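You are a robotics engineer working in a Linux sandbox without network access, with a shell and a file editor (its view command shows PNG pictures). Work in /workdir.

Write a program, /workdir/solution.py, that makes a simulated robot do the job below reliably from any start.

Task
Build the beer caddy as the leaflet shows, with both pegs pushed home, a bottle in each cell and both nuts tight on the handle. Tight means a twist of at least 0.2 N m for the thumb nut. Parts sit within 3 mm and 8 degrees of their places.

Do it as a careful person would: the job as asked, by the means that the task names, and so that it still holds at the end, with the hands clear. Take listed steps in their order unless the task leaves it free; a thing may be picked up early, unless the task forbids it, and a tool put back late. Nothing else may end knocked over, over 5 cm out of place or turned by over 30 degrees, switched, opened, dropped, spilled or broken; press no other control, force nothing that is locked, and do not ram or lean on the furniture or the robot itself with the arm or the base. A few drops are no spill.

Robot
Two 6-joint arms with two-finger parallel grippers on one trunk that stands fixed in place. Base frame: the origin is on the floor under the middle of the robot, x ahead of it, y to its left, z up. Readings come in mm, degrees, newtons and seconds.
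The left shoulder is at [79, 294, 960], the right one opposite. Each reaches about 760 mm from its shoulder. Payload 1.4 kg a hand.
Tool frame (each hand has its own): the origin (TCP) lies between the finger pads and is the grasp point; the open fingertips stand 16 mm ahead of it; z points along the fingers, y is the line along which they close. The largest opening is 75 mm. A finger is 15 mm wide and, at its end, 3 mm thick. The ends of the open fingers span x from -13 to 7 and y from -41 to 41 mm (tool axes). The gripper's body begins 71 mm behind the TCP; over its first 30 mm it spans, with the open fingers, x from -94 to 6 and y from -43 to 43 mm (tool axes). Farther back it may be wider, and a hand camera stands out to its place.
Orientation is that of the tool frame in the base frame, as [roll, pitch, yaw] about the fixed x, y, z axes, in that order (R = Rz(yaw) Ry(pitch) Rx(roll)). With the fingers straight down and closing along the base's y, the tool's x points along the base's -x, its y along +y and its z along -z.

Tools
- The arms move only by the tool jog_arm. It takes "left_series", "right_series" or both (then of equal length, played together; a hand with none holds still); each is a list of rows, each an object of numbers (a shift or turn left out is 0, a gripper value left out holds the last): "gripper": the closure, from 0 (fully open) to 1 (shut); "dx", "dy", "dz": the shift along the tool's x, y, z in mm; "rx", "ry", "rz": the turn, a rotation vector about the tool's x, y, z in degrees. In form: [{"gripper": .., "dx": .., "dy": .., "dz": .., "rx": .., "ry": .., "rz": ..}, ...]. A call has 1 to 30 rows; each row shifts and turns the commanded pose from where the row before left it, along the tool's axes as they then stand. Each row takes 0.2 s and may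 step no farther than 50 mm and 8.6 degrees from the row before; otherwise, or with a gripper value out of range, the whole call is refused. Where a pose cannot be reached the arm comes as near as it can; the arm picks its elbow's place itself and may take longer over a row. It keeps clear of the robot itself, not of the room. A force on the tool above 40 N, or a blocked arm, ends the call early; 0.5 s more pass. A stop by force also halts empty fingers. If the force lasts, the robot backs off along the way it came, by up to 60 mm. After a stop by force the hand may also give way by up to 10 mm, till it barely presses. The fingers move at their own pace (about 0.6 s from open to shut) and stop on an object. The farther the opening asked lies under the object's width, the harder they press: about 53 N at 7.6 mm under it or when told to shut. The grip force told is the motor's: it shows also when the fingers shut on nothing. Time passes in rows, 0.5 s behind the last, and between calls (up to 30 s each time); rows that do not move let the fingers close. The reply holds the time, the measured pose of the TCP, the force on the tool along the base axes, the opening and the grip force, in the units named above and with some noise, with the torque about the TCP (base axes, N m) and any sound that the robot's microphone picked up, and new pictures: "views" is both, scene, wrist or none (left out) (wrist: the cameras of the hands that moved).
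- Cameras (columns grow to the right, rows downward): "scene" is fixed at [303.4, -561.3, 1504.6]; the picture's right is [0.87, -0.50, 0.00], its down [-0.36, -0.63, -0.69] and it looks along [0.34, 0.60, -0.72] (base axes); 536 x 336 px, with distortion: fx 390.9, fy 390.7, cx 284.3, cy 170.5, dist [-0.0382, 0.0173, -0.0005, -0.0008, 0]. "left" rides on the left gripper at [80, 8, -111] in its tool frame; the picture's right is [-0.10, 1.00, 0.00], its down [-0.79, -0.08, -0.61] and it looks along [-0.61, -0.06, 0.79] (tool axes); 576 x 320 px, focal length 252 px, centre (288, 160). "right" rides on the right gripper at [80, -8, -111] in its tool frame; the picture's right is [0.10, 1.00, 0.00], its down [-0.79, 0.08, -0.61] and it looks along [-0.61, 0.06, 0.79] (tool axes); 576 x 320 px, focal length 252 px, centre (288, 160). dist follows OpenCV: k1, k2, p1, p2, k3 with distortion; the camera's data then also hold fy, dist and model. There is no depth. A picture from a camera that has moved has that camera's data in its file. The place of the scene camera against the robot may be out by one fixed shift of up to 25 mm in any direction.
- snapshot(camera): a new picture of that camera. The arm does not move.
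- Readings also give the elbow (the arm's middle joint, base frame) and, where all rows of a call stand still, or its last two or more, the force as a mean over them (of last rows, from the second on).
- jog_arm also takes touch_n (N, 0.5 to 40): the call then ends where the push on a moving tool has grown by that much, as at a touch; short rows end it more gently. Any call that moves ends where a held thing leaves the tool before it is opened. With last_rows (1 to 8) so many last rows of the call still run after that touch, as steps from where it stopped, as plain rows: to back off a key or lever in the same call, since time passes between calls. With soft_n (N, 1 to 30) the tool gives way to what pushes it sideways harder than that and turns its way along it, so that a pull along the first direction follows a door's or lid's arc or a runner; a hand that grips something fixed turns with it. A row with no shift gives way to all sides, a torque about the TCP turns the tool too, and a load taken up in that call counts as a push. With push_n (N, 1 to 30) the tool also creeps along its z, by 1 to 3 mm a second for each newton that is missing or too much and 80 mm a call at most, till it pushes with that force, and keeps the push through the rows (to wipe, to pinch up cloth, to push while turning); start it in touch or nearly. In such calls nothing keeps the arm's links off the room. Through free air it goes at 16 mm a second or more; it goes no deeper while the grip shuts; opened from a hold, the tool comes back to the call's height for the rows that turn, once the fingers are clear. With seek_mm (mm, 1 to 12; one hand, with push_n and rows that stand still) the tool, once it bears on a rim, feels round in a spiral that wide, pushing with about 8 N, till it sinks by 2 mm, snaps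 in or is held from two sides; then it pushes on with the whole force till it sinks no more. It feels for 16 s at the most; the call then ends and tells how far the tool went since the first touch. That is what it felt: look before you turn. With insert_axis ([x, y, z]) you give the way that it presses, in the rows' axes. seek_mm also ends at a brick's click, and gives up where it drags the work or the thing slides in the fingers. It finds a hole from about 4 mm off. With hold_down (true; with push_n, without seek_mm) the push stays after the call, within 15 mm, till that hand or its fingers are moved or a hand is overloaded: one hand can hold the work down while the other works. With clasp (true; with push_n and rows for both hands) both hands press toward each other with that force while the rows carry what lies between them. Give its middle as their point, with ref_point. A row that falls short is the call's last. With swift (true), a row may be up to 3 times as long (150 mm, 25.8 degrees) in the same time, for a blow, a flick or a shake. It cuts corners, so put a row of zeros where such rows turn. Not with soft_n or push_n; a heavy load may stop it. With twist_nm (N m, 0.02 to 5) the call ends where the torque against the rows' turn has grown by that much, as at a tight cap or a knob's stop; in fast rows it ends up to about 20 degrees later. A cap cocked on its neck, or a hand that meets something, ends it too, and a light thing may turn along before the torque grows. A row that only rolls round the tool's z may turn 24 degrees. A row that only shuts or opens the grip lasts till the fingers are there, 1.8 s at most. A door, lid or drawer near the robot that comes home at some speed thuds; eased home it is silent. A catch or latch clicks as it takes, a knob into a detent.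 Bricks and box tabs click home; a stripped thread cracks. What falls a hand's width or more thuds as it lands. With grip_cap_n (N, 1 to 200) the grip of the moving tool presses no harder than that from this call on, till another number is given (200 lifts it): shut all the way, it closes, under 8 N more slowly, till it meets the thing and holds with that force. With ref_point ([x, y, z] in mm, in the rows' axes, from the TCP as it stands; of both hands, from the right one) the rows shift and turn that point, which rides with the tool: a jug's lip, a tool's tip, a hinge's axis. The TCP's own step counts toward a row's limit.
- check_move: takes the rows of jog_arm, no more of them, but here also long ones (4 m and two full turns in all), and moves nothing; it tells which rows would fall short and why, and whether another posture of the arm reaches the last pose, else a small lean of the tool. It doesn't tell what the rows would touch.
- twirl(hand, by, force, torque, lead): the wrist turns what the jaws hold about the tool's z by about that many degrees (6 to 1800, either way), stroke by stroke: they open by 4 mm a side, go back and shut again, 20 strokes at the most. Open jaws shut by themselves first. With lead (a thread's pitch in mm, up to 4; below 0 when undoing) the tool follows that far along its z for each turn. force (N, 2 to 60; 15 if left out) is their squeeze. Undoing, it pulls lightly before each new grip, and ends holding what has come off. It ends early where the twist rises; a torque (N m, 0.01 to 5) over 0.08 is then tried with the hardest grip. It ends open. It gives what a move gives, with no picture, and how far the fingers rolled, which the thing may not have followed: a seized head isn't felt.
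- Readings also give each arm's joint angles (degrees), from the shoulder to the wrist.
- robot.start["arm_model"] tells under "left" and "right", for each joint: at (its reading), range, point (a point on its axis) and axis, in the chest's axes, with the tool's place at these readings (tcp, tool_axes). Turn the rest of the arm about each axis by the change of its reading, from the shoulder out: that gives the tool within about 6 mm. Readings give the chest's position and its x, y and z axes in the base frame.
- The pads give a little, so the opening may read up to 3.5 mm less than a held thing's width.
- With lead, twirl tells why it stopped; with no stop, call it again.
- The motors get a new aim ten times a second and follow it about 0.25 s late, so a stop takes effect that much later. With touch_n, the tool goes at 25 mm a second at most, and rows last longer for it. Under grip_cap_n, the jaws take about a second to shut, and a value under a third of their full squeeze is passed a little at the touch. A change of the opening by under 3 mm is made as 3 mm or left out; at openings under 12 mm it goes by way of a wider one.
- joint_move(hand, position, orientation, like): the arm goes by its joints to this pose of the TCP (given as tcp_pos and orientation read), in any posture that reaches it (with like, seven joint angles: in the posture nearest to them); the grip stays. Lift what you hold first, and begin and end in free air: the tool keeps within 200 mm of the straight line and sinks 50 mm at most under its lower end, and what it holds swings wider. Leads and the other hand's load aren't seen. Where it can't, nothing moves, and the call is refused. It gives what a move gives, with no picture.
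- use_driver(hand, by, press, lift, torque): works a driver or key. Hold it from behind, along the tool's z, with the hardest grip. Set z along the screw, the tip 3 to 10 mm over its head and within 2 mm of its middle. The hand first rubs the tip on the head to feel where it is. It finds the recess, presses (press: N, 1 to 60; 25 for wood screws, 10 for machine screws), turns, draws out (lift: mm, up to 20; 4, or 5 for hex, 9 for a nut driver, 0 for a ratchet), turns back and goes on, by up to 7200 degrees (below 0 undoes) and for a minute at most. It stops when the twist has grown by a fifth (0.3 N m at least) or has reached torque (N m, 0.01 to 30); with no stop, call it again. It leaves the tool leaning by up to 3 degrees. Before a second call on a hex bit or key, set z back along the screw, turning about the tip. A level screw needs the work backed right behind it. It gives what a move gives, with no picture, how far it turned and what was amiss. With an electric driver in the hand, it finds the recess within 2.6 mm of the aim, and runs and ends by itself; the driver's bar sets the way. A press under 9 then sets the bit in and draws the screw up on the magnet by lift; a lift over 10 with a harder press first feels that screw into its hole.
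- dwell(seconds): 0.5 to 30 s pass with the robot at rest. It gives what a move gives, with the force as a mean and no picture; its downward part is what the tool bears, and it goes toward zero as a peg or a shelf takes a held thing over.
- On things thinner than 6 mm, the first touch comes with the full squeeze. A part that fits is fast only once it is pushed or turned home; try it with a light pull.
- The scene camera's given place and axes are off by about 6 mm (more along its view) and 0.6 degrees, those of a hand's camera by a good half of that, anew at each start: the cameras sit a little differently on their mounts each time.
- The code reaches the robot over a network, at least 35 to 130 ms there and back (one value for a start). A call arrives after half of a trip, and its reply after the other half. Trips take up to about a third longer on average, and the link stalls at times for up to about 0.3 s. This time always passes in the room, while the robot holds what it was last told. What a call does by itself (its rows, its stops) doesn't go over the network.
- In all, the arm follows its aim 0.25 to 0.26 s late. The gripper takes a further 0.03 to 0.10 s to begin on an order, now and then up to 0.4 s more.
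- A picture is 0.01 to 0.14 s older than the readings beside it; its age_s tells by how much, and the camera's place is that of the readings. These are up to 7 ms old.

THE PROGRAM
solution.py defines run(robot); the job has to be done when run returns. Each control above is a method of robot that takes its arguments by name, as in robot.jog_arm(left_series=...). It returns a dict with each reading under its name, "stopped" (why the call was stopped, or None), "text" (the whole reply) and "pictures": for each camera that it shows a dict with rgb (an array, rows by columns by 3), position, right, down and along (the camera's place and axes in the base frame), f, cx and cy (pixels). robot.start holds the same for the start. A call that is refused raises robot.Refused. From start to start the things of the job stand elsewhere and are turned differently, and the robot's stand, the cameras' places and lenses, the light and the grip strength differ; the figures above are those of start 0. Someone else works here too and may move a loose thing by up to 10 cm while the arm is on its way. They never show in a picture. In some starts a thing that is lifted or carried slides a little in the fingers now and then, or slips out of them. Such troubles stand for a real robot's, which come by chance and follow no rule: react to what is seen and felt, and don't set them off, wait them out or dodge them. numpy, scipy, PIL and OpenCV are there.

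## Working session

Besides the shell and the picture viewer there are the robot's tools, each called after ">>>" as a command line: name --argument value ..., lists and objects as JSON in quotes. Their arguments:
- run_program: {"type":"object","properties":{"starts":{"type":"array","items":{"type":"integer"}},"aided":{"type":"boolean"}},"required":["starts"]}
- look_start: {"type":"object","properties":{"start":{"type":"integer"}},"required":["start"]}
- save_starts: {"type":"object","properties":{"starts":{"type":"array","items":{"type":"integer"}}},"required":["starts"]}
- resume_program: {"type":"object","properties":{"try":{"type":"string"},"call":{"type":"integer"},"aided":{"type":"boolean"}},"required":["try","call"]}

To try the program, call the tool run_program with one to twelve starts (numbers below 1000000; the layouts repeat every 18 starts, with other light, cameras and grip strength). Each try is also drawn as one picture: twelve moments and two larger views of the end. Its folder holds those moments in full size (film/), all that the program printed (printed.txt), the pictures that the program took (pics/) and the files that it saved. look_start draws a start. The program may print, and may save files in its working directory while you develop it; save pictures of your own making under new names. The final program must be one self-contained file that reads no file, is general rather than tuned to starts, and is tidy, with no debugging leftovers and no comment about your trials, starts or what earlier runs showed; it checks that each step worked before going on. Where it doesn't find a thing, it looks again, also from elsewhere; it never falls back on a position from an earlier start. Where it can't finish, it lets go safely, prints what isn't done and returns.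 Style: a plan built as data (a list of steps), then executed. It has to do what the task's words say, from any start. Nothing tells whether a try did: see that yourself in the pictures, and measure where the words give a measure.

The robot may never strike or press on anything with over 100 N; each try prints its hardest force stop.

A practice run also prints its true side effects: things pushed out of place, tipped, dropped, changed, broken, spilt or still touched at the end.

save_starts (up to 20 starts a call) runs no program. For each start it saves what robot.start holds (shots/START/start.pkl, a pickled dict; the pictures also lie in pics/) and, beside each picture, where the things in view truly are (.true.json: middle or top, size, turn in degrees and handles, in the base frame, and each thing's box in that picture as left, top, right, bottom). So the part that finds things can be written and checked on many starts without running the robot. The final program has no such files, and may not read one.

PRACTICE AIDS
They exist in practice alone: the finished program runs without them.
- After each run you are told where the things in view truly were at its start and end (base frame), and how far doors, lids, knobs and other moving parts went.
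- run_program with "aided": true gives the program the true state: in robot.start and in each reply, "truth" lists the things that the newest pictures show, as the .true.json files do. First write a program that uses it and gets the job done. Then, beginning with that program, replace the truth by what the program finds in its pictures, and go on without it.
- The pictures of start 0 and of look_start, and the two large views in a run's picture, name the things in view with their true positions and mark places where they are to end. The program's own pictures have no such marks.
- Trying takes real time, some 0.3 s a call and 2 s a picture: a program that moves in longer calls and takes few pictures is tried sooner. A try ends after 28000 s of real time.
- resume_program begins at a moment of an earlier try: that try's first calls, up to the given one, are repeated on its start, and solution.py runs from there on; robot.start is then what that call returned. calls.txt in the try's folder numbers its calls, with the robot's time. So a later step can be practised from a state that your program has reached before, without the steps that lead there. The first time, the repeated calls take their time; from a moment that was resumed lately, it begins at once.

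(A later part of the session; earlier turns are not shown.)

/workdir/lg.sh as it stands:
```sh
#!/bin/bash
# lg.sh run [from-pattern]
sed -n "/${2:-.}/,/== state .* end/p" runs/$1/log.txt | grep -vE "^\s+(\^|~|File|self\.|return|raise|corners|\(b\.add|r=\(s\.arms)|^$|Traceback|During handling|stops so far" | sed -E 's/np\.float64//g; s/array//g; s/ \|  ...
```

```bash
cd /workdir && W=190 ./lg.sh 039_start35 "== state 242" | grep -v "look " | head -120
```

```text
== state 242 t=488.6 step 4 True
 sits end board [ 0.84 48.04 0.87 102.95] [-0.23 -0.19 0.29] [-0.01 -0.06 -0.04]
[244 489s] grasp ('left', 'peg', ([522., -42., 749.]), (12.8))
[244 489s] rest right
 move 252 left rows 1 err [ 2.1 -2.6 3.4] [-0.3 -0.5 -0.1] F [-2.6 1.7 0.7] w 35.5
 move 253 left rows 2 err [ 2.9 -0.2 2.9] [-0.2 -0.3 0.1] F [ 0.1 0.6 -0.2] w 35.5
 move 255 left rows 6 err [-3. 0.4 -2.6] [ 0.1 0.3 -0.1] F [ 0. -0.1 -1.4] w 17.0
[256 512s] set_down (([511., 40., 749.]), 101)
 move 257 left rows 17 err [-1.6 -0.1 -3.2] [0.1 0.1 0.3] F [ 0.1 -0.2 0.8] w 17.0
[264 524s] grasp ('right', 'bottle', ([ 596., -181., 740.]), (1.9))
 move 273 right rows 6 err [-1.8 0.4 -5.9] [-0.2 0.7 0.1] F [ 0. 0.7 -4.7] w 28.2
[274 542s] set_down (([599., 37., 740.]), 31)
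[274 542s] rest left
 move 278 right rows 41 err [-1.9 -0.1 -5.9] [-0.3 0.5 0.3] F [ 0.4 -0.4 -3.4] w 28.2
 move 280 right rows 3 err [-1.9 -1.8 -4.4] [-0.2 0.4 -0.2] F [-2. -1.2 -4.1] w 28.2
[285 566s] grasp ('left', 'bottle', ([622., -78., 740.]), (2.0))
[285 566s] rest right
 move 288 left rows 22 err [1.8 1.3 2.9] [ 0. -0.2 0.1] F [-1. 0.7 -0.1] w 50.0
 move 293 left rows 2 err [ 3.3 -2. 8.7] [-0.6 -1.1 -0.2] F [ 1. -0.4 0.5] w 50.0
 move 294 left rows 4 err [-1. 1.9 -3.3] [0.3 0.6 0.2] F [0.1 0.6 0.7] w 50.0
 move 296 left rows 6 err [-1.9 1.6 -5.8] [ 0.4 0.7 -0. ] F [-2.2 1.4 -5.4] w 28.2
[297 590s] set_down (([539., 111., 740.]), -24)
 move 300 left rows 3 err [-1.9 0.8 -3.5] [0.3 0.7 0. ] F [-2. 0.7 -4.8] w 28.2
[305 604s] grasp ('right', 'bottle', ([ 511., -206., 740.]), (2.1))
 move 312 right rows 6 err [-2.3 -0.4 -2.7] [-0.1 0.6 -0. ] F [-2. -0.4 -4.7] w 28.2
[313 620s] set_down (([631., -98., 740.]), 25)
 move 317 right rows 3 err [1. 2.4 3.4] [ 0.2 -0.4 0.2] F [-0.1 0.6 -3.3] w 28.2
[321 631s] grasp ('right', 'bottle', ([630., -95., 740.]), (2.0))
 move 322 right rows 7 err [2.2 2.1 3.5] [ 0.4 -0.3 0.3] F [ 1.6 0.5 -0.4] w 50.2
 move 328 right rows 6 err [-0.2 -1.4 -5.5] [-0.2 0.5 -0.1] F [-0.5 -0.6 -4.5] w 28.2
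[329 646s] set_down (([471., 187., 740.]), 48)
[329 646s] rest left
[340 671s] grasp ('right', 'nut', ([ 430., -163., 740.]), (2.4))
[348 690s] set_down (([ 348., -127., 739.]), 36)
[356 701s] grasp ('right', 'peg', ([511., 39., 749.]), (2.5))
[365 717s] fit ('right', 'peg')
 before watch togo 57.6 off [ 0. -0.5 0.9] turn [-0.1 -0. 0.2] sd [1.42 1.64 2.16 1.7 1.31 0.28]
 after watch togo 59.1 off [ 0. -1.8 -0.2] turn [-0.7 -2.4 -0. ] sd [0.12 0.15 0.55 0.62 0.52 0.16]
 lead_in [1 1 1] togo 38.3 off [ 0. -0.6 0.1] turn [-0. -0.1 0.1] sd [0.36 0.36 0.49 0.46 0.41 0.15]
 press 375 rows 4 goal 34.3 f 0.5 -> togo 37.0 off [ 0. -0.8 0.1] turn [-0.3 0.1 -0. ] F [ 3.3 -2.1 -0.4]
 press 376 rows 22 goal 35.0 f 1.3 -> togo 36.3 off [ 0. -0.4 1.4] turn [-0.2 0.2 -0.2] F [ 1.3 -1.6 -0.9]
 press 377 rows 22 goal 34.3 f 1.6 -> togo 31.4 off [ 0. 0.3 -1.5] turn [0.3 0.3 0.2] F [ 0.9 -0.1 -2.4]
 press 378 rows 5 goal 23.4 f 0.5 -> togo 26.1 off [ 0. -0.3 -2. ] turn [0.1 0.3 0.1] F [ 2. -1.2 -1.5]
 press 379 rows 4 goal 22.1 f 0.5 -> togo 25.8 off [ 0. -0.1 -2. ] turn [-0.1 0.4 0.1] F [ 1.6 -0.2 -1.5]
 press 380 rows 22 goal 23.8 f 1.3 -> togo 24.1 off [ 0. 0.3 -1.8] turn [0. 0.3 0. ] F [ 1.2 0.3 -3.1]
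 press 381 rows 22 goal 22.1 f 1.6 -> togo 21.6 off [ 0. 0.8 -2.1] turn [ 0.2 0.2 -0.1] F [ 0.9 -1.8 -1.8]
 press 382 rows 5 goal 14.0 f 0.5 -> togo 21.1 off [ 0. 0. -1.9] turn [-0.1 0.4 -0.3] F [ 4.6 -1.9 -1.1]
 press 383 rows 22 goal 19.1 f 1.3 -> togo 19.6 off [ 0. 0.6 -2.1] turn [ 0.1 0.3 -0.2] F [ 2.3 -1.9 -2.6]
 press 384 rows 22 goal 17.6 f 1.6 -> togo 16.9 off [ 0. 0.5 -2. ] turn [ 0.6 0.4 -0.2] F [ 2. -0.4 -2.4]
 press 385 rows 5 goal 8.9 f 0.5 -> togo 15.3 off [ 0. -0.5 -1.9] turn [-0.2 0.6 -0.7] F [ 3.9 -1.8 -1. ]
 press 386 rows 22 goal 13.3 f 1.3 -> togo 14.4 off [ 0. 1.5 -2. ] turn [ 0.3 0.4 -0.4] F [ 3.3 -0.5 -2.3]
 press 387 rows 22 goal 12.4 f 1.6 -> togo 10.7 off [ 0. 0.9 -2. ] turn [ 0.4 0.1 -0.3] F [ 2.9 -0.1 -2.4]
 press 388 rows 5 goal 2.7 f 0.5 -> togo 7.9 off [ 0. -0.7 -1.9] turn [-0.1 0.4 -0.6] F [ 3.5 -1.7 -1. ]
 press 389 rows 22 goal 5.9 f 1.3 -> togo 6.1 off [ 0. 0.6 -1.6] turn [ 0.5 0.2 -0.2] F [ 2.8 -0.6 -1.7]
 press 390 rows 22 goal 4.1 f 1.6 -> togo 3.0 off [ 0. 2.6 -1.8] turn [ 0.6 0.2 -0.1] F [ 2.5 0.1 -2.4]
 press 391 rows 4 goal -1.5 f 0.5 -> togo 2.4 off [ 0. 1. -2.] turn [ 0.1 0.4 -0.4] F [ 2.9 -1.2 -0.8]
 press 392 rows 22 goal 0.4 f 1.3 -> togo 0.4 off [ 0. 2.9 -1.8] turn [ 0.6 0.3 -0.5] F [ 3.1 -1.8 -3.3]
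 press 393 rows 3 goal -0.5 f 2.0 -> togo -0.9 off [ 0. 3.1 -2.4] turn [ 0.6 -0. -0.4] F [ 2.3 -1. -0.3]
[394 796s] leave ('right', 'peg')
 sits peg [ 0. 0. 0.21 29.58] [0. 0. 0.] [0. 0. 0.]
 sits peg [ 0.1 16.43 0.14 18.11] [-1.1 0. 0. ] [0. 0. 0.]
 sits peg [ 0.7 12.7 0.52 41.78] [-24.85 0.32 -0.2 ] [-5.7 -0.6 -0.66]
TROUBLE 5 Changed('the peg sits badly') lock>add
== state 408 t=836.4 trouble 5
recover peg
 sits peg [ 0.62 12.67 0.54 42.21] [-24.69 0.48 -0.37] [-5.17 -0.76 -0.56]
 sits peg [ 0.1 16.86 0.16 16.07] [-1.1 0. 0. ] [0. 0. 0.]
 sits peg [ 0.63 29.81 0.52 21.3 ] [-25.41 0.48 -1.28] [ 4.83 -3.15 -0.89]
 sits end board [ 0.89 46.61 0.91 18.81] [ 0.02 -0.3 0.33] [-0.03 -0.06 0.2 ]
[431 890s] grasp ('right', 'peg', ([397., -25., 752.]), (2.4))
[440 906s] fit ('right', 'peg')
 move 441 right rows 10 err [-2.9 0.9 -1.9] [ 0.4 0.4 -0. ] F [-1.7 -0.9 0.5] w 17.0
 before watch togo 55.4 off [ 0. 2.1 -1.3] turn [ 0.2 -0.6 -0. ] sd [1.26 1.53 2.08 1.72 1.27 0.24]
 after watch togo 38.2 off [ 0. -1.6 -2.5] turn [-0.6 -2.6 1. ] sd [0.17 0.23 0.59 0.62 0.56 0.17]
 move 443 right rows 5 err [-2.4 -1.5 -2.2] [-0. 0.5 0. ] F [-1.9 -0.6 -0.3] w 17.0
 lead_in [1 1 1] togo 40.2 off [0. 1. 0.8] turn [ 0.3 -0.3 -0. ] sd [0.31 0.31 0.47 0.46 0.4 0.15]
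 press 450 rows 4 goal 36.2 f 0.5 -> togo 37.1 off [ 0. -1.9 1. ] turn [-0.4 0. 0. ] F [ 2.8 -0.1 -1.6]
 press 451 rows 5 goal 29.1 f 0.5 -> togo 36.3 off [ 0. -2.1 0.6] turn [-0.4 0.4 -0.5] F [ 3.6 -2.6 -1.1]
 press 452 rows 22 goal 34.3 f 1.3 -> togo 35.3 off [ 0. -0.9 0.5] turn [-0. 0.2 -0.4] F [ 2.1 -1.8 0.4]
 press 453 rows 22 goal 33.3 f 1.6 -> togo 31.0 off [ 0. 0.6 -1. ] turn [ 0.1 0.4 -0.1] F [ 0.5 -0.4 -2.2]
 press 454 rows 5 goal 23.0 f 0.5 -> togo 23.7 off [ 0. -0.4 -1.9] turn [-0.1 0.4 -0.1] F [ 3.2 0.8 -1.5]
 press 455 rows 6 goal 14.0 f 0.5 -> togo 19.0 off [ 0. -2.5 -1.9] turn [-0.6 0.7 -0.4] F [ 2.7 -0.8 -0.6]
 press 456 rows 22 goal 17.0 f 1.3 -> togo 17.9 off [ 0. 0.6 -2.7] turn [ 0.3 0.5 -0.4] F [-1. -0.8 -0.8]
 press 457 rows 22 goal 15.9 f 1.6 -> togo 14.7 off [ 0. 1.3 -1.9] turn [ 0.5 0.5 -0.2] F [ 2.5 -0.1 -2.4]
 press 458 rows 5 goal 6.7 f 0.5 -> togo 10.8 off [ 0. -1.1 -1.8] turn [-0. 0.8 -0.6] F [ 3.6 -1.5 -1.1]
 press 459 rows 22 goal 8.8 f 1.3 -> togo 9.8 off [ 0. -0.2 -2.6] turn [ 0.1 0.4 -0.4] F [ 3. -0.3 0.1]
 press 460 rows 22 goal 7.8 f 1.6 -> togo 6.0 off [ 0. 1.5 -2.1] turn [ 0.2 0.3 -0.2] F [ 0.1 -1.5 -3.3]
 press 461 rows 5 goal -1.5 f 0.5 -> togo 3.8 off [ 0. 0.1 -1.9] turn [ 0.1 0.5 -0.6] F [ 2.9 -1.1 -1.9]
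 press 462 rows 22 goal 1.8 f 1.3 -> togo 1.9 off [ 0. 1.2 -2.6] turn [ 0.6 0.2 -0.3] F [ 3.4 -0.9 0. ]
 press 463 rows 3 goal -0.5 f 2.0 -> togo -3.8 off [ 0. 0.1 -2. ] turn [0.1 0.2 0.5] F [ 3.8 -1. -1.9]
[464 963s] leave ('right', 'peg')
 sits peg [ 0. 0. 0.22 29.82] [0. 0. 0.] [0. 0. 0.]
 move 470 left rows 20 err [0.4 2.1 4.6] [-0.2 -0.2 0.3] F [ 0.1 -0.9 0.6] w 50.2
 sits peg [ 0.18 16.21 0.29 27.36] [-1.1 0. 0. ] [0. 0. 0.]
 move 474 left rows 5 err [-2.4 -0.6 -3.2] [0.2 0. 0.2] F [-1.8 0.6 -0.9] w 50.2
 sits peg [ 0.65 18.02 0.52 32.62] [-23.5 0.49 -0.82] [-6.62 -1.72 -0.65]
TROUBLE 5 Changed('the peg sits badly') lock>add
== state 477 t=1000.1 trouble 5
recover peg
 sits peg [ 0.75 14.99 0.63 27.88] [-23.97 0.29 -1.69] [-2.73 -4.06 -1.53]
 move 482 left rows 6 err [-3.7 -0. -3.3] [ 0. 0.6 -0.4] F [ 1.7 -0.5 -0.2] w 50.2
 sits peg [ 0.09 9.57 0.16 35.83] [-1.1 0. 0. ] [0. 0. 0.]
 sits peg [ 0.56 20.34 0.46 34.32] [-23.99 0.05 -1.31] [-4.99 -2.56 -0.68]
 sits end board [ 0.87 62.54 0.94 65.69] [ 0.24 -0.64 0.39] [0.11 0.26 0.12]
[491 1017s] grasp ('right', 'peg', ([390., -18., 752.]), (2.3))
[491 1017s] rest left
 move 495 right rows 34 err [-3.3 -1. -3.3] [-0.1 0.3 0.4] F [-0.9 -0.3 1. ] w 36.0
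[504 1041s] fit ('right', 'peg')
 before watch togo 55.1 off [ 0. 1.8 -0.1] turn [ 0. -0.5 0.1] sd [1.09 1.37 1.96 1.69 1.3 0.21]
 after watch togo 57.0 off [ 0. 2.4 -2.6] turn [ 0.1 -2.5 -0.1] sd [0.1 0.13 0.55 0.6 0.51 0.14]
 lead_in [1 1 1] togo 39.5 off [0. 0.4 0.2] turn [ 0.2 -0. 0.1] sd [0.29 0.29 0.45 0.44 0.4 0.13]
 press 514 rows 4 goal 35.5 f 0.5 -> togo 36.6 off [ 0. -1. 1.5] turn [-0.2 -0.1 -0.1] F [ 3.1 -0.6 -0.1]
 press 515 rows 5 goal 28.6 f 0.5 -> togo 34.6 off [ 0. -2.3 0.6] turn [-0.4 0.6 -0.7] F [ 2.9 -2.5 0.2]
 press 516 rows 22 goal 32.6 f 1.3 -> togo 34.2 off [ 0. -1.1 -0.5] turn [-0.3 0.4 -0.2] F [ 0.3 -1.7 0.8]
 press 517 rows 22 goal 32.2 f 1.6 -> togo 30.6 off [ 0. 1. -1.7] turn [ 0.4 0.3 -0.1] F [ 0.7 -0.5 -1.5]
 press 518 rows 5 goal 22.6 f 0.5 -> togo 24.2 off [ 0. 0.1 -2.6] turn [-0.2 0.2 -0.1] F [ 2.5 0.1 -2.3]
 press 519 rows 6 goal 14.0 f 0.5 -> togo 18.6 off [ 0. -1.8 -2.6] turn [-0.4 0.6 -0.4] F [ 2.4 -0.8 -1.4]
 press 520 rows 4 goal 14.6 f 0.5 -> togo 18.8 off [ 0. -1.7 -2.7] turn [-0.3 0.6 -0.5] F [ 2.1 -0.7 -1.4]
 press 521 rows 22 goal 16.8 f 1.3 -> togo 18.0 off [ 0. -0.1 -2.9] turn [ 0.1 0.2 -0.1] F [ 1.2 -0.3 -0.3]
 press 522 rows 22 goal 16.0 f 1.6 -> togo 16.7 off [ 0. 0.4 -2.4] turn [ 0.1 0.5 -0. ] F [ 1.4 -0.2 -2.5]
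```

```bash
cd /workdir && cat src/p2_shapes.py
```

```text
# ---------------------------------------------------------------- shapes of the things

# Materials, with how warm (log red/blue) and how green (log green/red) each one looks.
GREY, PALE, BROWN, GREEN, BRASS, STEEL, GLASS, HOLE, ROBOT, UNKNOWN = range(10)
HUES = np.array([[0, 0], [0.7, -0.2], [1.0, -0.5], [-0.3, 0.6], [1.4, -0.3],
                 [0, 0], [0.2, -0.1], [0.7, -0.2], [0, 0], [0, 0]], float)

Solid = namedtuple("Solid", "corners normals offsets material")


def solid(corners, material):
    corners = np.asarray(corners, float)
    planes = ConvexHull(corners).equations
    planes = planes[np.unique(np.round(planes, 3) + 0.0, axis=0, return_index=True)[1]]
    return Solid(corners, planes[:, :3], -planes[:, 3], material)


def lift(outline, axis, level):
    """Points in space for an outline that is drawn across the given axis."""
    return np.insert(np.asarray(outline, float), axis, level, axis=1)


def ring(radius, count=12, centre=(0, 0)):
    angles = np.arange(count) * 2 * np.pi / count
    return np.array(centre) + radius * np.c_[np.cos(angles), np.sin(angles)]


def rectangle(a0, a1, b0, b1):
    return [(a0, b0), (a1, b0), (a1, b1), (a0, b1)]


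class Shape:
    """A thing as convex solids, with the straight edges and round outlines a camera may see."""

    def __init__(self, spacing=5.0):
        self.spacing = spacing
        self.solids, self.lines, self.rounds = [], [], []

    def outline(self, points):
        self.lines += list(zip(points, np.roll(points, -1, axis=0)))

    def prism(self, outline, axis, low, high, material, edges=True):
        bottom, top = lift(outline, axis, low), lift(outline, axis, high)
        self.solids.append(solid(np.vstack([bottom, top]), material))
        if edges:
            self.outline(bottom)
            self.outline(top)
            self.lines += list(zip(bottom, top))
        return self

    def box(self, x, y, z, material, edges=True):
        return self.prism(rectangle(*x, *y), 2, *z, material, edges)

    def hole(self, outline, axis, level):
        """The dark mouth of a hole or slot in a face."""
        self.prism(outline, axis, level - 0.03, level + 0.03, HOLE, edges=False)
        self.outline(lift(outline, axis, level))
        return self

    def turned(self, profile, axis, material, rims=()):
        """A round piece from (level, radius) pairs; rims are the indices of its sharp circles."""
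        for (z0, r0), (z1, r1) in zip(profile, profile[1:]):
            ends = [lift(ring(r0), axis, z0), lift(ring(r1), axis, z1)]
            self.solids.append(solid(np.vstack(ends), material))
            self.rounds.append((axis, z0, r0, z1, r1))
        for level, radius in (profile[i] for i in rims):
            self.outline(lift(ring(radius * 1.005, 20), axis, level))
        return self

    def inside(self, points):
        hit = np.zeros(points.shape[:-1], bool)
        for piece in self.solids:
            hit |= (points @ piece.normals.T <= piece.offsets).all(-1)
        return hit

    def finish(self):
        """Spreads points along the edges, leaving out seams between the solids."""
        self.corners = np.vstack([piece.corners for piece in self.solids])
        points, tangents, labels = [np.zeros((0, 3))], [np.zeros((0, 3))], [np.zeros(0, int)]
        for label, (a, b) in enumerate(self.lines):
            count = max(1, round(norm(b - a) / self.spacing))
            points.append(a + np.outer((np.arange(count) + 0.5) / count, b - a))
            tangents.append(np.tile(unit(b - a), (count, 1)))
            labels.append(np.full(count, label))
        points, tangents, labels = np.vstack(points), np.vstack(tangents), np.concatenate(labels)
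        across = unit(np.cross(tangents, [0.31, 0.53, 0.79]))
        around = ring(0.4, 16) @ np.stack([across, np.cross(tangents, across)], axis=1)
        filled = self.inside(points[:, None] + around).sum(1)
        mouths = np.zeros(len(points), bool)
        for piece in self.solids:
            if piece.material == HOLE:
                mouths |= (points @ piece.normals.T <= piece.offsets + 0.1).all(1)
        keep = mouths | ((filled != 8) & (filled < 15))
        self.points, self.tangents, self.labels = points[keep], tangents[keep], labels[keep]
        return self

    def edge_points(self, eye):
        """Edge points, their directions and their edges' numbers, as seen from a point."""
        points, tangents, labels = [self.points], [self.tangents], [self.labels]
        for number, (axis, z0, r0, z1, r1) in enumerate(self.rounds):
            seen, slope = np.delete(eye, axis), (r1 - r0) / (z1 - z0)
            cosine = (r0 + slope * (eye[axis] - z0)) / max(norm(seen), 1e-6)
            if abs(cosine) >= 1:
                continue
            count = max(1, round((z1 - z0) / self.spacing))
            for way in (0, 1):
                angle = np.arctan2(seen[1], seen[0]) + (2 * way - 1) * np.arccos(cosine)
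                out = np.array([[np.cos(angle), np.sin(angle)]])
                a, b = lift(r0 * out, axis, z0)[0], lift(r1 * out, axis, z1)[0]
                points.append(a + np.outer((np.arange(count) + 0.5) / count, b - a))
                tangents.append(np.tile(unit(b - a), (count, 1)))
                labels.append(np.full(count, len(self.lines) + 2 * number + way))
        return np.vstack(points), np.vstack(tangents), np.concatenate(labels)


def span(size, middle=0.0):
    return middle - size / 2, middle + size / 2


def floor_shape():
    shape = Shape().box(span(184), span(160), (0, 24), PALE)
    for end in (-1, 1):
        shape.hole(rectangle(*span(12.8, 66 * end), *span(80.8)), 2, 24)
        shape.hole(ring(4.25, 12, (0, 14)), 0, 92 * end)
    return shape.hole(rectangle(*span(6.8), *span(120.4)), 2, 24)


def board_shape():
    shape = Shape().box(span(12), span(80), (0, 20), PALE).box((-6, 1), span(156), (20, 104), PALE)
    for across in ((-78, -69.2), (-60, 60), (69.2, 78)):
        shape.box((1, 6), across, (20, 104), PALE)
    shape.prism([(-52, 104), (52, 104), (15, 205), (-15, 205)], 0, -6, 6, PALE)
    return shape.turned([(205, 3), (237, 3)], 2, STEEL)


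def divider_shape(whole, cut):
    shape = Shape().box(span(119), span(6), whole, BROWN)
    return shape.box((-59.5, -3.5), span(6), cut, BROWN).box((3.5, 59.5), span(6), cut, BROWN)


def handle_shape():
    shape = Shape().box(span(168), span(26), (0, 16), BROWN)
    return shape.hole(ring(3.7, 12, (-66, 0)), 2, 16).hole(ring(3.7, 12, (66, 0)), 2, 16)


def bottle_shape():
    shape = Shape().turned([(0, 27), (40, 27)], 2, GLASS, [1]).turned([(40, 27), (80, 27)], 2, UNKNOWN, [1])
    shape.turned([(80, 27), (100, 27), (120, 19.3), (140, 11.7), (158, 11.7)], 2, GLASS)
    return shape.turned([(158, 15), (168, 15)], 2, BRASS, [0, 1])


FINGER_TIP = np.array([(5.5, .1, 15.7), (5.5, 2.9, 15.7), (-5.4, .1, 15.7), (-5.4, 2, 15.7), (-17.3, .1, 2.6)])


def finger_shape(way):
    """A finger, with its pad in the plane y = 0; way tells on which side of it the finger lies."""
    shape, mirror = Shape(4), np.array([1, way, 1])
    tip = FINGER_TIP * mirror
    knee = np.array([(6.1, 7.4, -11.7), (6.1, 1.6, -11.7), (-29.1, .6, -11.7), (-29.1, 5, -11.7)]) * mirror
    root = np.array([(7.4, 22.7, -52), (7.4, 4, -52), (-46.4, 1.8, -31), (-71, 4, -52), (-71, 20, -52)]) * mirror
    shape.solids += [solid(np.vstack([tip, knee]), ROBOT), solid(np.vstack([knee, root]), ROBOT)]
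    shape.lines += [(tip[1], knee[0]), (knee[0], root[0]), (tip[0], tip[1]), (tip[0], tip[2]),
                    (tip[2], tip[4]), (tip[4], knee[2]), (knee[2], root[2])]
    return shape.box((-92, 7.5), sorted((4 * way, 24 * way)), (-70, -52), ROBOT, edges=False)


def hand_shape(side):
    shape = Shape().box((-94, 7), span(90), (-101, -70), ROBOT, edges=False)
    shape.box((-20, 7), sorted((0, 45 * side)), (-76, -62), ROBOT, edges=False)
    return shape.box((-74, -14), span(60), (-195, -101), ROBOT, edges=False)


def camera_shape(side):
    shape = Shape().box((74, 104), span(30, 8 * side), (-136, -106), ROBOT, edges=False)
    return shape.box((-14, 74), span(14, 4 * side), (-128, -112), ROBOT, edges=False)


SHAPES = {name: shape.finish() for name, shape in {
    "floor": floor_shape(),
    "end board": board_shape(),
    "peg": Shape(3).box((-30, -8), span(18), span(18), BROWN).turned(
        [(-8, 3.9), (26, 3.9), (30, 2.4)], 0, BROWN, [2]),
    "slat": Shape().box(span(129), span(8), (0, 72), GREEN),
    "notched divider": divider_shape((0, 40), (40, 72)),
    "forked divider": divider_shape((32, 64), (0, 32)),
    "bottle": bottle_shape(),
    "handle": handle_shape(),
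    "nut": Shape(3).turned([(0, 7.8), (4, 7.8)], 2, BRASS, [0]).turned(
        [(4, 12.5), (14, 12.5)], 2, BRASS, [0, 1]).hole(ring(3.4), 2, 14),
    "board rack": Shape().box(span(104), span(100), (0, 23.6), PALE),
    "slat rack": Shape().box(span(124), span(146), (0, 13.8), PALE),
    "divider stand": Shape().box(span(133.5), span(27.5), (0, 13.8), PALE),
    "turning space": Shape().prism(ring(135, 16), 2, 0, 100, PALE, edges=False),
    "finger +": finger_shape(1), "finger -": finger_shape(-1),
    "left hand": hand_shape(1), "right hand": hand_shape(-1),
    "left camera": camera_shape(1), "right camera": camera_shape(-1),
    "link": Shape().box(span(310), span(70), span(70), ROBOT, edges=False),
    "wrist": Shape().prism(ring(31, 12, (37, 0)), 2, -30, 90, ROBOT, edges=False).prism(
        [(-67, -20), (-37, -30), (37, 30), (37, 90), (3, 90), (-67, 20)], 1, -32, 32, ROBOT, edges=False),
}.items()}


def gripper_bodies(hand, opening):
    return [(SHAPES["finger +"], frame((0, opening / 2, 0))), (SHAPES["finger -"], frame((0, -opening / 2, 0))),
            (SHAPES[hand + " hand"], frame()), (SHAPES[hand + " camera"], frame())]
```

```bash
cd /workdir && W=190 ./lg.sh 039_start35 "365 717s" | head -40 | grep -v press; cat sh2.py u11.py tr.py
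```

```text
[365 717s] fit ('right', 'peg')
 before watch togo 57.6 off [ 0. -0.5 0.9] turn [-0.1 -0. 0.2] sd [1.42 1.64 2.16 1.7 1.31 0.28]
 look 367 right 0.1s peg:0.82/56
 after watch togo 59.1 off [ 0. -1.8 -0.2] turn [-0.7 -2.4 -0. ] sd [0.12 0.15 0.55 0.62 0.52 0.16]
 look 369 right 0.1s peg:0.84/54
 look 371 right 0.0s peg:0.83/52 bottle:0.59/10
 lead_in [1 1 1] togo 38.3 off [ 0. -0.6 0.1] turn [-0. -0.1 0.1] sd [0.36 0.36 0.49 0.46 0.41 0.15]
 look 394 right 0.2s end bo:0.06/40 floor:0.01/68 peg:0.95/14
[394 796s] leave ('right', 'peg')
 look 398 left 0.3s peg:0.58/15
 look 399 right 0.2s peg:0.21/30 bottle:0.57/33 bottle:0.52/10
 sits peg [ 0. 0. 0.21 29.58] [0. 0. 0.] [0. 0. 0.]
 look 402 left 0.1s peg:0.10/16
 look 404 right 0.1s peg:0.14/18
 sits peg [ 0.1 16.43 0.14 18.11] [-1.1 0. 0. ] [0. 0. 0.]
 look 406 left 0.1s peg:0.70/13 nut:0.43/17
 look 408 right 0.1s peg:0.52/42
 sits peg [ 0.7 12.7 0.52 41.78] [-24.85 0.32 -0.2 ] [-5.7 -0.6 -0.66]
TROUBLE 5 Changed('the peg sits badly') lock>add
== state 408 t=836.4 trouble 5
recover peg
from tr import *
import sys
cols=int(sys.argv[1]); size={1:(864,480),2:(864,480),3:(576,320),4:(432,240)}[cols]; ims=[]
for a in sys.argv[2:]:
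    d,ns=a.split(':')
    for n in map(int,ns.split(',')):
        im=cv2.resize(cv2.imread(f'runs/{d}/o{n:04d}.jpg'),size,interpolation=cv2.INTER_AREA); cv2.putText(im,d[4:].replace('start','s')+' '+str(n),(4,18),0,0.6,(0,255,255),2); ims.append(im)
sheet(ims,cols,'v/a.png')
from tr import *
import sys
ims=[]
for a in sys.argv[2:]:
    d,ns=a.split(':')
    for n in map(int,ns.split(',')):
        w,hand,view,watched=loadview(f'runs/{d}/w{n:04d}.pkl')
        t=watched[0]; c=view.project(apply(inv(w.pose(w.camera[hand])),apply(w.pose(t),eval(sys.argv[1])))[None])[0]
        o=cv2.imread(f'runs/{d}/o{n:04d}.jpg'); x,y=int(863-c[0]*1.5),int(479-c[1]*1.5)
        o=np.pad(o,((70,70),(70,70),(0,0))); im=cv2.resize(o[y:y+140,x:x+140],(420,420),interpolation=cv2.INTER_CUBIC); cv2.putText(im,f'{d} {n} {hand}',(4,18),0,0.6,(0,255,255),2); ims.append(im)
sheet(ims,4,'v/a.png')
from core import *
import json,glob,pickle
np.set_printoptions(precision=2,suppress=True,linewidth=200)
NAME={'caddy floor':'floor','locking peg':'peg','side slat':'slat','handle bar':'handle','stubby bottle':'bottle','thumb nut':'nut'}
def truth(s):
    out={}
    for f in glob.glob(f'/workdir/shots/{s%18}/pics/*.true.json'):
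        for t in json.load(open(f))['things']: out[(t['name'],tuple(t['centre']))]=t
    res=[]
    for t in out.values():
        n=NAME.get(t['name'],t['name']); c=np.array(t['centre'],float); z=t['foot_top_z'][0]
        res.append((n,flat(c[0],c[1],z if n!='peg' else 749,t['yaw'])))
        if n=='forked divider': res+=[('slat rack',flat(c[0]-52,c[1],740)),('board rack',flat(c[0]+131,c[1]+20,740))]
        if n=='notched divider': res.append(('divider stand',flat(c[0],c[1],740)))
    return res
def draw(w,hand,view,s=1.5,only=None):
    things,bodies=w.bodies(hand)
    E=Edges(view,w.pose(w.camera[hand]),bodies,[i for i,t in enumerate(things) if only is None or t in only])
    im=cv2.resize(view.rgb[:,:,::-1].copy(),None,fx=s,fy=s,interpolation=cv2.INTER_CUBIC)
    if len(E.pixel):
        E.measure(3); ch=np.arange(len(E.pixel)); wt=E.nearest(ch,ch*0.,0.9)[1]
        for p,x in zip(E.pixel,wt):
            cv2.circle(im,tuple(np.round(((p+0.5)*s-0.5)*8).astype(int)),7,(0,0,255) if x<0.3 else (0,255,0),-1,cv2.LINE_AA,3)
    return np.ascontiguousarray(im[::-1,::-1])
def sheet(ims,cols,out):
    ims=list(ims)
    while len(ims)%cols: ims.append(ims[0]*0)
    cv2.imwrite(out,np.vstack([np.hstack(ims[j:j+cols]) for j in range(0,len(ims),cols)]))
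def align(w,tr):
    A=frame()
    for lim in(70,70,40,20,10):
        pr=[]
        for t in w.things:
            P=A@w.pose(t); c=[(norm(T[:3,3]-P[:3,3]),i) for i,(n,T) in enumerate(tr) if n==t.kind]
            if c and min(c)[0]<lim: pr.append((w.pose(t)[:2,3],tr[min(c)[1]][1][:2,3]))
        if len(pr)<2: break
        a,b=np.array(pr).transpose(1,0,2); da,db=a-a.mean(0),b-b.mean(0)
        ang=np.degrees(np.arctan2((da[:,0]*db[:,1]-da[:,1]*db[:,0]).sum(),(da*db).sum()))
        A=flat(*b.mean(0),0,ang)@flat(*-a.mean(0),0)
    return A
def compare(w,tr):
    out=[];left=list(tr); A=align(w,tr); worst=0
    for t in w.things:
        P=A@w.pose(t); c=[(norm(T[:3,3]-P[:3,3]),i) for i,(n,T) in enumerate(left) if n==t.kind]
        if not c: out.append(f'EXTRA {t.kind} {P[:3,3].round()}'); continue
        d,i=min(c)
        if d>15: out.append(f'FALSE {t.kind} {P[:3,3].round()} d={d:.0f}')
        else: n,T=left.pop(i); worst=max(worst,d)
    return out+['worst %.1f'%worst,'MISSING '+' '.join(n for n,T in left if n not in('slat','end board','forked divider','board rack','notched divider'))]
def plot(series,title='',size=(420,300),line=False):
    """series: list of (x,y[,colour])"""
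    W,H=size; im=np.full((H,W,3),255,np.uint8); xs=np.concatenate([s[0] for s in series]); ys=np.concatenate([s[1] for s in series])
    x0,x1,y0,y1=xs.min(),xs.max()+1e-9,ys.min(),ys.max()+1e-9
    P=lambda x,y:(int(40+(x-x0)/(x1-x0)*(W-50)),int(H-20-(y-y0)/(y1-y0)*(H-45)))
    if x0<0<x1: cv2.line(im,P(0,y0),P(0,y1),(200,200,200))
    if y0<0<y1: cv2.line(im,P(x0,0),P(x1,0),(200,200,200))
    for k,s in enumerate(series):
        c=[(200,0,0),(0,0,220),(0,150,0),(0,0,0),(200,0,200),(0,160,200)][k%6]; pts=[P(x,y) for x,y in zip(s[0],s[1])]
        for p in pts: cv2.circle(im,p,2,c,-1)
        if line: cv2.polylines(im,[np.array(pts)],False,c)
    for t,p in((title,(45,14)),('%.3g'%y1,(0,30)),('%.3g'%y0,(0,H-22)),('%.3g'%x0,(35,H-4)),('%.3g'%x1,(W-45,H-4))): cv2.putText(im,t,p,0,0.42,(0,0,0))
    return im
def load(f,robot=None):
    import core
    class U(pickle.Unpickler):
        def persistent_load(s,p): return SHAPES[p[1]] if p[0]=='S' else robot if p[0]=='R' else getattr(core,p[1])
    return U(open(f,'rb')).load()
def loadview(f):
    w,hand,rgb,fl,watched=load(f); return w,hand,View(dict(rgb=rgb,f=fl,cx=288,cy=160)),watched
```

```bash
cd /workdir && cat src/p4_world.py
```

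```text
# ---------------------------------------------------------------- what is known, and how well

FLEX = np.array([1.3, 1.3, 1.3, 0.25, 0.25, 0.25])
EXACT = np.zeros(6)


def spread(x, y=None, z=0.1, tilt=0.1, yaw=0.1):
    return np.array([x, x if y is None else y, z, tilt, tilt, yaw])


def carried(jacobian, lever):
    """The errors of a frame's origin, taken to a point that is fixed to the frame."""
    return np.vstack([jacobian[:3] + np.radians(np.cross(jacobian[3:].T, lever)).T, jacobian[3:]])


def camera_mount(hand):
    place = np.array([80.0, 8.0 * side_of(hand), -111.5])
    along = unit([0, 0, -7.9] - place)
    right = unit(np.cross(along, UP))
    return frame(place, np.c_[right, np.cross(along, right), along])


class Thing:
    """A body or frame; its pose is kept relative to its parent (a thing, a hand's name or None)."""

    misses = 0  # views in a row that have not shown it where it should be
    found_from = None  # the camera's place when it was found, until a view from elsewhere has borne that out
    seat = None

    def __init__(self, kind, pose, parent, slot):
        self.kind, self.pose, self.parent, self.slot = kind, pose, parent, slot

    @property
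    def shape(self):
        return SHAPES[self.kind]


class World:
    """A Kalman filter over the arms' hidden errors and the poses of all things."""

    def __init__(self):
        self.cov = np.zeros((0, 0))
        self.random = np.random.default_rng(1)
        self.frames, self.things = [], []
        self.bench = None
        self.margin = 4.0  # mm that a hand at work keeps from other things
        self.joints, self.opening, self.offsets, self.offset_slot = {}, {}, {}, {}
        self.flex, self.tool, self.camera, self.fingers = {}, {}, {}, {}
        for hand in HANDS:
            self.offsets[hand], self.offset_slot[hand] = np.zeros(6), self.grow([1.2, 1.5, 1.5, 2, 2, 2])
            self.flex[hand] = self.frame("flex", frame(), hand, FLEX)
            self.tool[hand] = self.frame("tool", frame(), self.flex[hand], spread(2.5, z=2.5, tilt=1.5, yaw=1.5))
            self.camera[hand] = self.frame("camera", camera_mount(hand), self.tool[hand],
                                           spread(2.8, z=3.2, tilt=0.35, yaw=0.35))
            self.fingers[hand] = [self.frame(kind, frame(), self.tool[hand], EXACT) for kind in ("finger +", "finger -")]

    def grow(self, deviations):
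        self.cov = np.pad(self.cov, (0, 6))
        self.cov[-6:, -6:] = np.diag(np.square(deviations))
        return slice(len(self.cov) - 6, len(self.cov))

    def frame(self, kind, pose, parent, deviations):
        self.frames.append(Thing(kind, pose, parent, self.grow(deviations)))
        return self.frames[-1]

    def add(self, kind, pose, deviations, parent=None):
        self.things.append(self.frame(kind, pose, parent, deviations))
        return self.things[-1]

    def all(self, kind):
        return [thing for thing in self.things if thing.kind == kind]

    def held(self, hand):
        return next((thing for thing in self.things if thing.parent is self.tool[hand]), None)

    def snapshot(self):
        return (self.cov.copy(), dict(self.offsets), list(self.things), [(f, f.pose) for f in self.frames])

    def restore(self, snapshot):
        cov, offsets, things, frames = snapshot
        self.cov, self.offsets, self.things = cov.copy(), dict(offsets), list(things)
        self.frames = [thing for thing, _ in frames]
        for thing, pose in frames:
            thing.pose = pose

    def pose(self, thing):
        if thing is None:
            return frame()
        if thing in HANDS:
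            return tool_at(thing, self.joints[thing] + self.offsets[thing])
        return self.pose(thing.parent) @ thing.pose

    def locate(self, thing):
        """A thing's pose in the base frame, and how the state's errors shift and turn it."""
        jacobian = np.zeros((6, len(self.cov)))
        if thing is None:
            return frame(), jacobian
        if thing in HANDS:
            tool, places, axes = chain(thing, self.joints[thing] + self.offsets[thing])
            jacobian[:, self.offset_slot[thing]] = np.c_[np.radians(np.cross(axes, tool[:3, 3] - places)), axes].T
            return tool, jacobian
        parent, jacobian = self.locate(thing.parent)
        jacobian = carried(jacobian, parent[:3, :3] @ thing.pose[:3, 3])
        jacobian[:3, thing.slot.start:thing.slot.start + 3] += parent[:3, :3]
        jacobian[3:, thing.slot.start + 3:thing.slot.stop] += parent[:3, :3]
        return parent @ thing.pose, jacobian

    def relative(self, thing, base):
        """How the state's errors move a thing against another one, along the base frame's axes."""
        (pose, own), (there, common) = self.locate(thing), self.locate(base)
        return own - carried(common, pose[:3, 3] - there[:3, 3])

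    def doubt(self, thing, base, point):
        """Covariance of a thing's shift at a point, and of its turn, against another thing."""
        jacobian = carried(self.relative(thing, base), point - self.pose(thing)[:3, 3])
        return jacobian @ self.cov @ jacobian.T

    def correct(self, error):
        for hand in HANDS:
            self.offsets[hand] = self.offsets[hand] + error[self.offset_slot[hand]]
        for thing in self.frames:
            step = error[thing.slot]
            thing.pose = frame(thing.pose[:3, 3] + step[:3], from_rotvec(step[3:]) @ thing.pose[:3, :3])

    def loosen(self, thing, deviations, about=None):
        """Adds doubt to a thing's pose, in the given frame or else along the base's axes."""
        origin = self.pose(thing)[:3, 3]
        about = frame(origin) if about is None else about
        root = carried(np.kron(np.eye(2), about[:3, :3]) * deviations, origin - about[:3, 3])
        root = np.kron(np.eye(2), self.pose(thing.parent)[:3, :3].T) @ root
        self.cov[thing.slot, thing.slot] += root @ root.T

    def tie(self, thing, jacobian):
        """Makes a thing's error follow from the state's errors as the jacobian tells."""
        rows = jacobian @ self.cov
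        self.cov[thing.slot], self.cov[:, thing.slot] = rows, rows.T
        self.cov[thing.slot, thing.slot] = rows @ jacobian.T

    def attach(self, thing, parent):
        """From now on the thing moves with this parent."""
        jacobian, there = self.relative(thing, parent), self.pose(parent)
        thing.pose, thing.parent = inv(there) @ self.pose(thing), parent
        self.tie(thing, np.kron(np.eye(2), there[:3, :3].T) @ jacobian)

    def put(self, thing, parent, pose, deviations):
        """Forgets what was known of a thing; its doubt is given along the parent's axes."""
        thing.pose, thing.parent, thing.misses = pose, parent, 0
        self.cov[thing.slot], self.cov[:, thing.slot] = 0, 0
        self.cov[thing.slot, thing.slot] = np.diag(np.square(deviations))

    def read(self, reply):
        """Takes in the arms' readings; the further an arm went, the less is known of its flex."""
        for hand in HANDS:
            turn = Rotation.from_euler("xyz", reply[hand + "_orientation"], degrees=True).as_matrix()
            joints = joints_for(hand, frame(reply[hand + "_tcp_pos"], turn))
            kept = np.exp(-norm(joints - self.joints.get(hand, joints)) / 90)
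            self.joints[hand], self.opening[hand] = joints, reply[hand + "_gripper_width"]
            flex = self.flex[hand]
            flex.pose = between(frame(), flex.pose, kept)
            self.cov[flex.slot] *= kept
            self.cov[:, flex.slot] *= kept
            self.cov[flex.slot, flex.slot] += np.diag((1 - kept ** 2) * FLEX ** 2)
            for finger, way in zip(self.fingers[hand], (1, -1)):
                self.put(finger, self.tool[hand], frame((0, way * self.opening[hand] / 2, 0)), spread(0.15, 0.3, 0.15))

    def tool_for(self, hand, joints):
        """Where the tool truly is when the joints read so."""
        return tool_at(hand, joints + self.offsets[hand]) @ self.flex[hand].pose @ self.tool[hand].pose

    def joints_to(self, hand, tool):
        return joints_for(hand, tool @ inv(self.flex[hand].pose @ self.tool[hand].pose)) - self.offsets[hand]

    def arm_bodies(self, hand, joints, opening):
        """An arm as (shape, pose) bodies: two fingers, the hand, its camera and the links."""
        tool = self.tool_for(hand, joints)
        bodies = [(shape, tool @ pose) for shape, pose in gripper_bodies(hand, opening)]
        _, places, axes = chain(hand, joints + self.offsets[hand])
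        return bodies + [(SHAPES[kind], link_frame(start, end, axes[1]))
                         for start, end, kind in zip(places[1:4], places[2:5], ("link", "link", "wrist"))]

    def bodies(self, viewer):
        """All that a hand's camera may see, as things and as (shape, pose) bodies."""
        things = self.things + self.fingers["left"] + self.fingers["right"]
        bodies = [(thing.shape, self.pose(thing)) for thing in things]
        bodies.append((SHAPES[viewer + " hand"], self.pose(self.tool[viewer])))
        hand = other(viewer)
        return things, bodies + self.arm_bodies(hand, self.joints[hand], self.opening[hand])[2:]

    def fit(self, hand, view, group, least=0.45):
        """Matches a group of things to a view and learns from those that agree with it.

        Gives, for each thing in view, the agreement and the amount of outline that it rests on."""
        relative = np.vstack([self.relative(thing, self.camera[hand]) for thing in group])
        values, ways = np.linalg.eigh(relative @ self.cov @ relative.T)
        ways, sizes = ways[:, values > 1e-5], np.sqrt(values[values > 1e-5])
        gain, root = self.cov @ relative.T @ (ways / sizes), (ways * sizes).reshape(len(group), 6, -1)
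        before, error = self.snapshot(), np.zeros(len(sizes))
        for turn in range(3):
            things, bodies = self.bodies(hand)
            numbers = [things.index(thing) for thing in group]
            edges = Edges(view, self.pose(self.camera[hand]), bodies, numbers)
            if edges.weight.sum() < 2:
                self.restore(before)
                return {}
            effect = np.zeros((len(edges.body), len(sizes)))
            for number, block in zip(numbers, root):
                own = edges.body == number
                lever = edges.point[own] - bodies[number][1][:3, 3]
                effect[own] = np.c_[edges.pull[own], np.radians(np.cross(lever, edges.pull[own]))] @ block
            chosen, start = np.arange(len(effect)), -effect @ error
            reach = np.clip(3 * np.percentile(np.linalg.norm(effect, axis=1), 85), 4, 45)
            edges.measure(int(reach if turn == 0 else min(reach, 7)))
            if turn == 0:
                error = edges.search(chosen, start, effect, self.random)
            error, _ = edges.settle(chosen, start, effect, error)
            expected = start + effect @ error
            self.restore(before)
            if np.percentile(np.abs(expected), 90) < 1.5 or turn == 2:
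                break
            self.correct(gain @ error)
        scores, trusted = {}, np.zeros(len(effect), bool)
        for thing, number in zip(group, numbers):
            own = edges.body == number
            if edges.weight[own].sum() >= 2:
                scores[thing] = edges.agreement(own, expected[own]), float(edges.weight[own].sum())
                trusted |= own & (scores[thing][0] >= least)
        if trusted.any():
            effect = effect[trusted]
            error, weight = edges.settle(chosen[trusted], start[trusted], effect, error, (0.9, 0.7))
            left = np.linalg.inv(np.eye(len(error)) + (effect.T * weight) @ effect)
            self.correct(gain @ error)
            self.cov -= gain @ (np.eye(len(error)) - left) @ gain.T
            self.cov = (self.cov + self.cov.T) / 2
        return scores
```

```bash
cd /workdir && python sh2.py 2 039_start35:367,371,394,398,406,408
```

```text
(no output)
```

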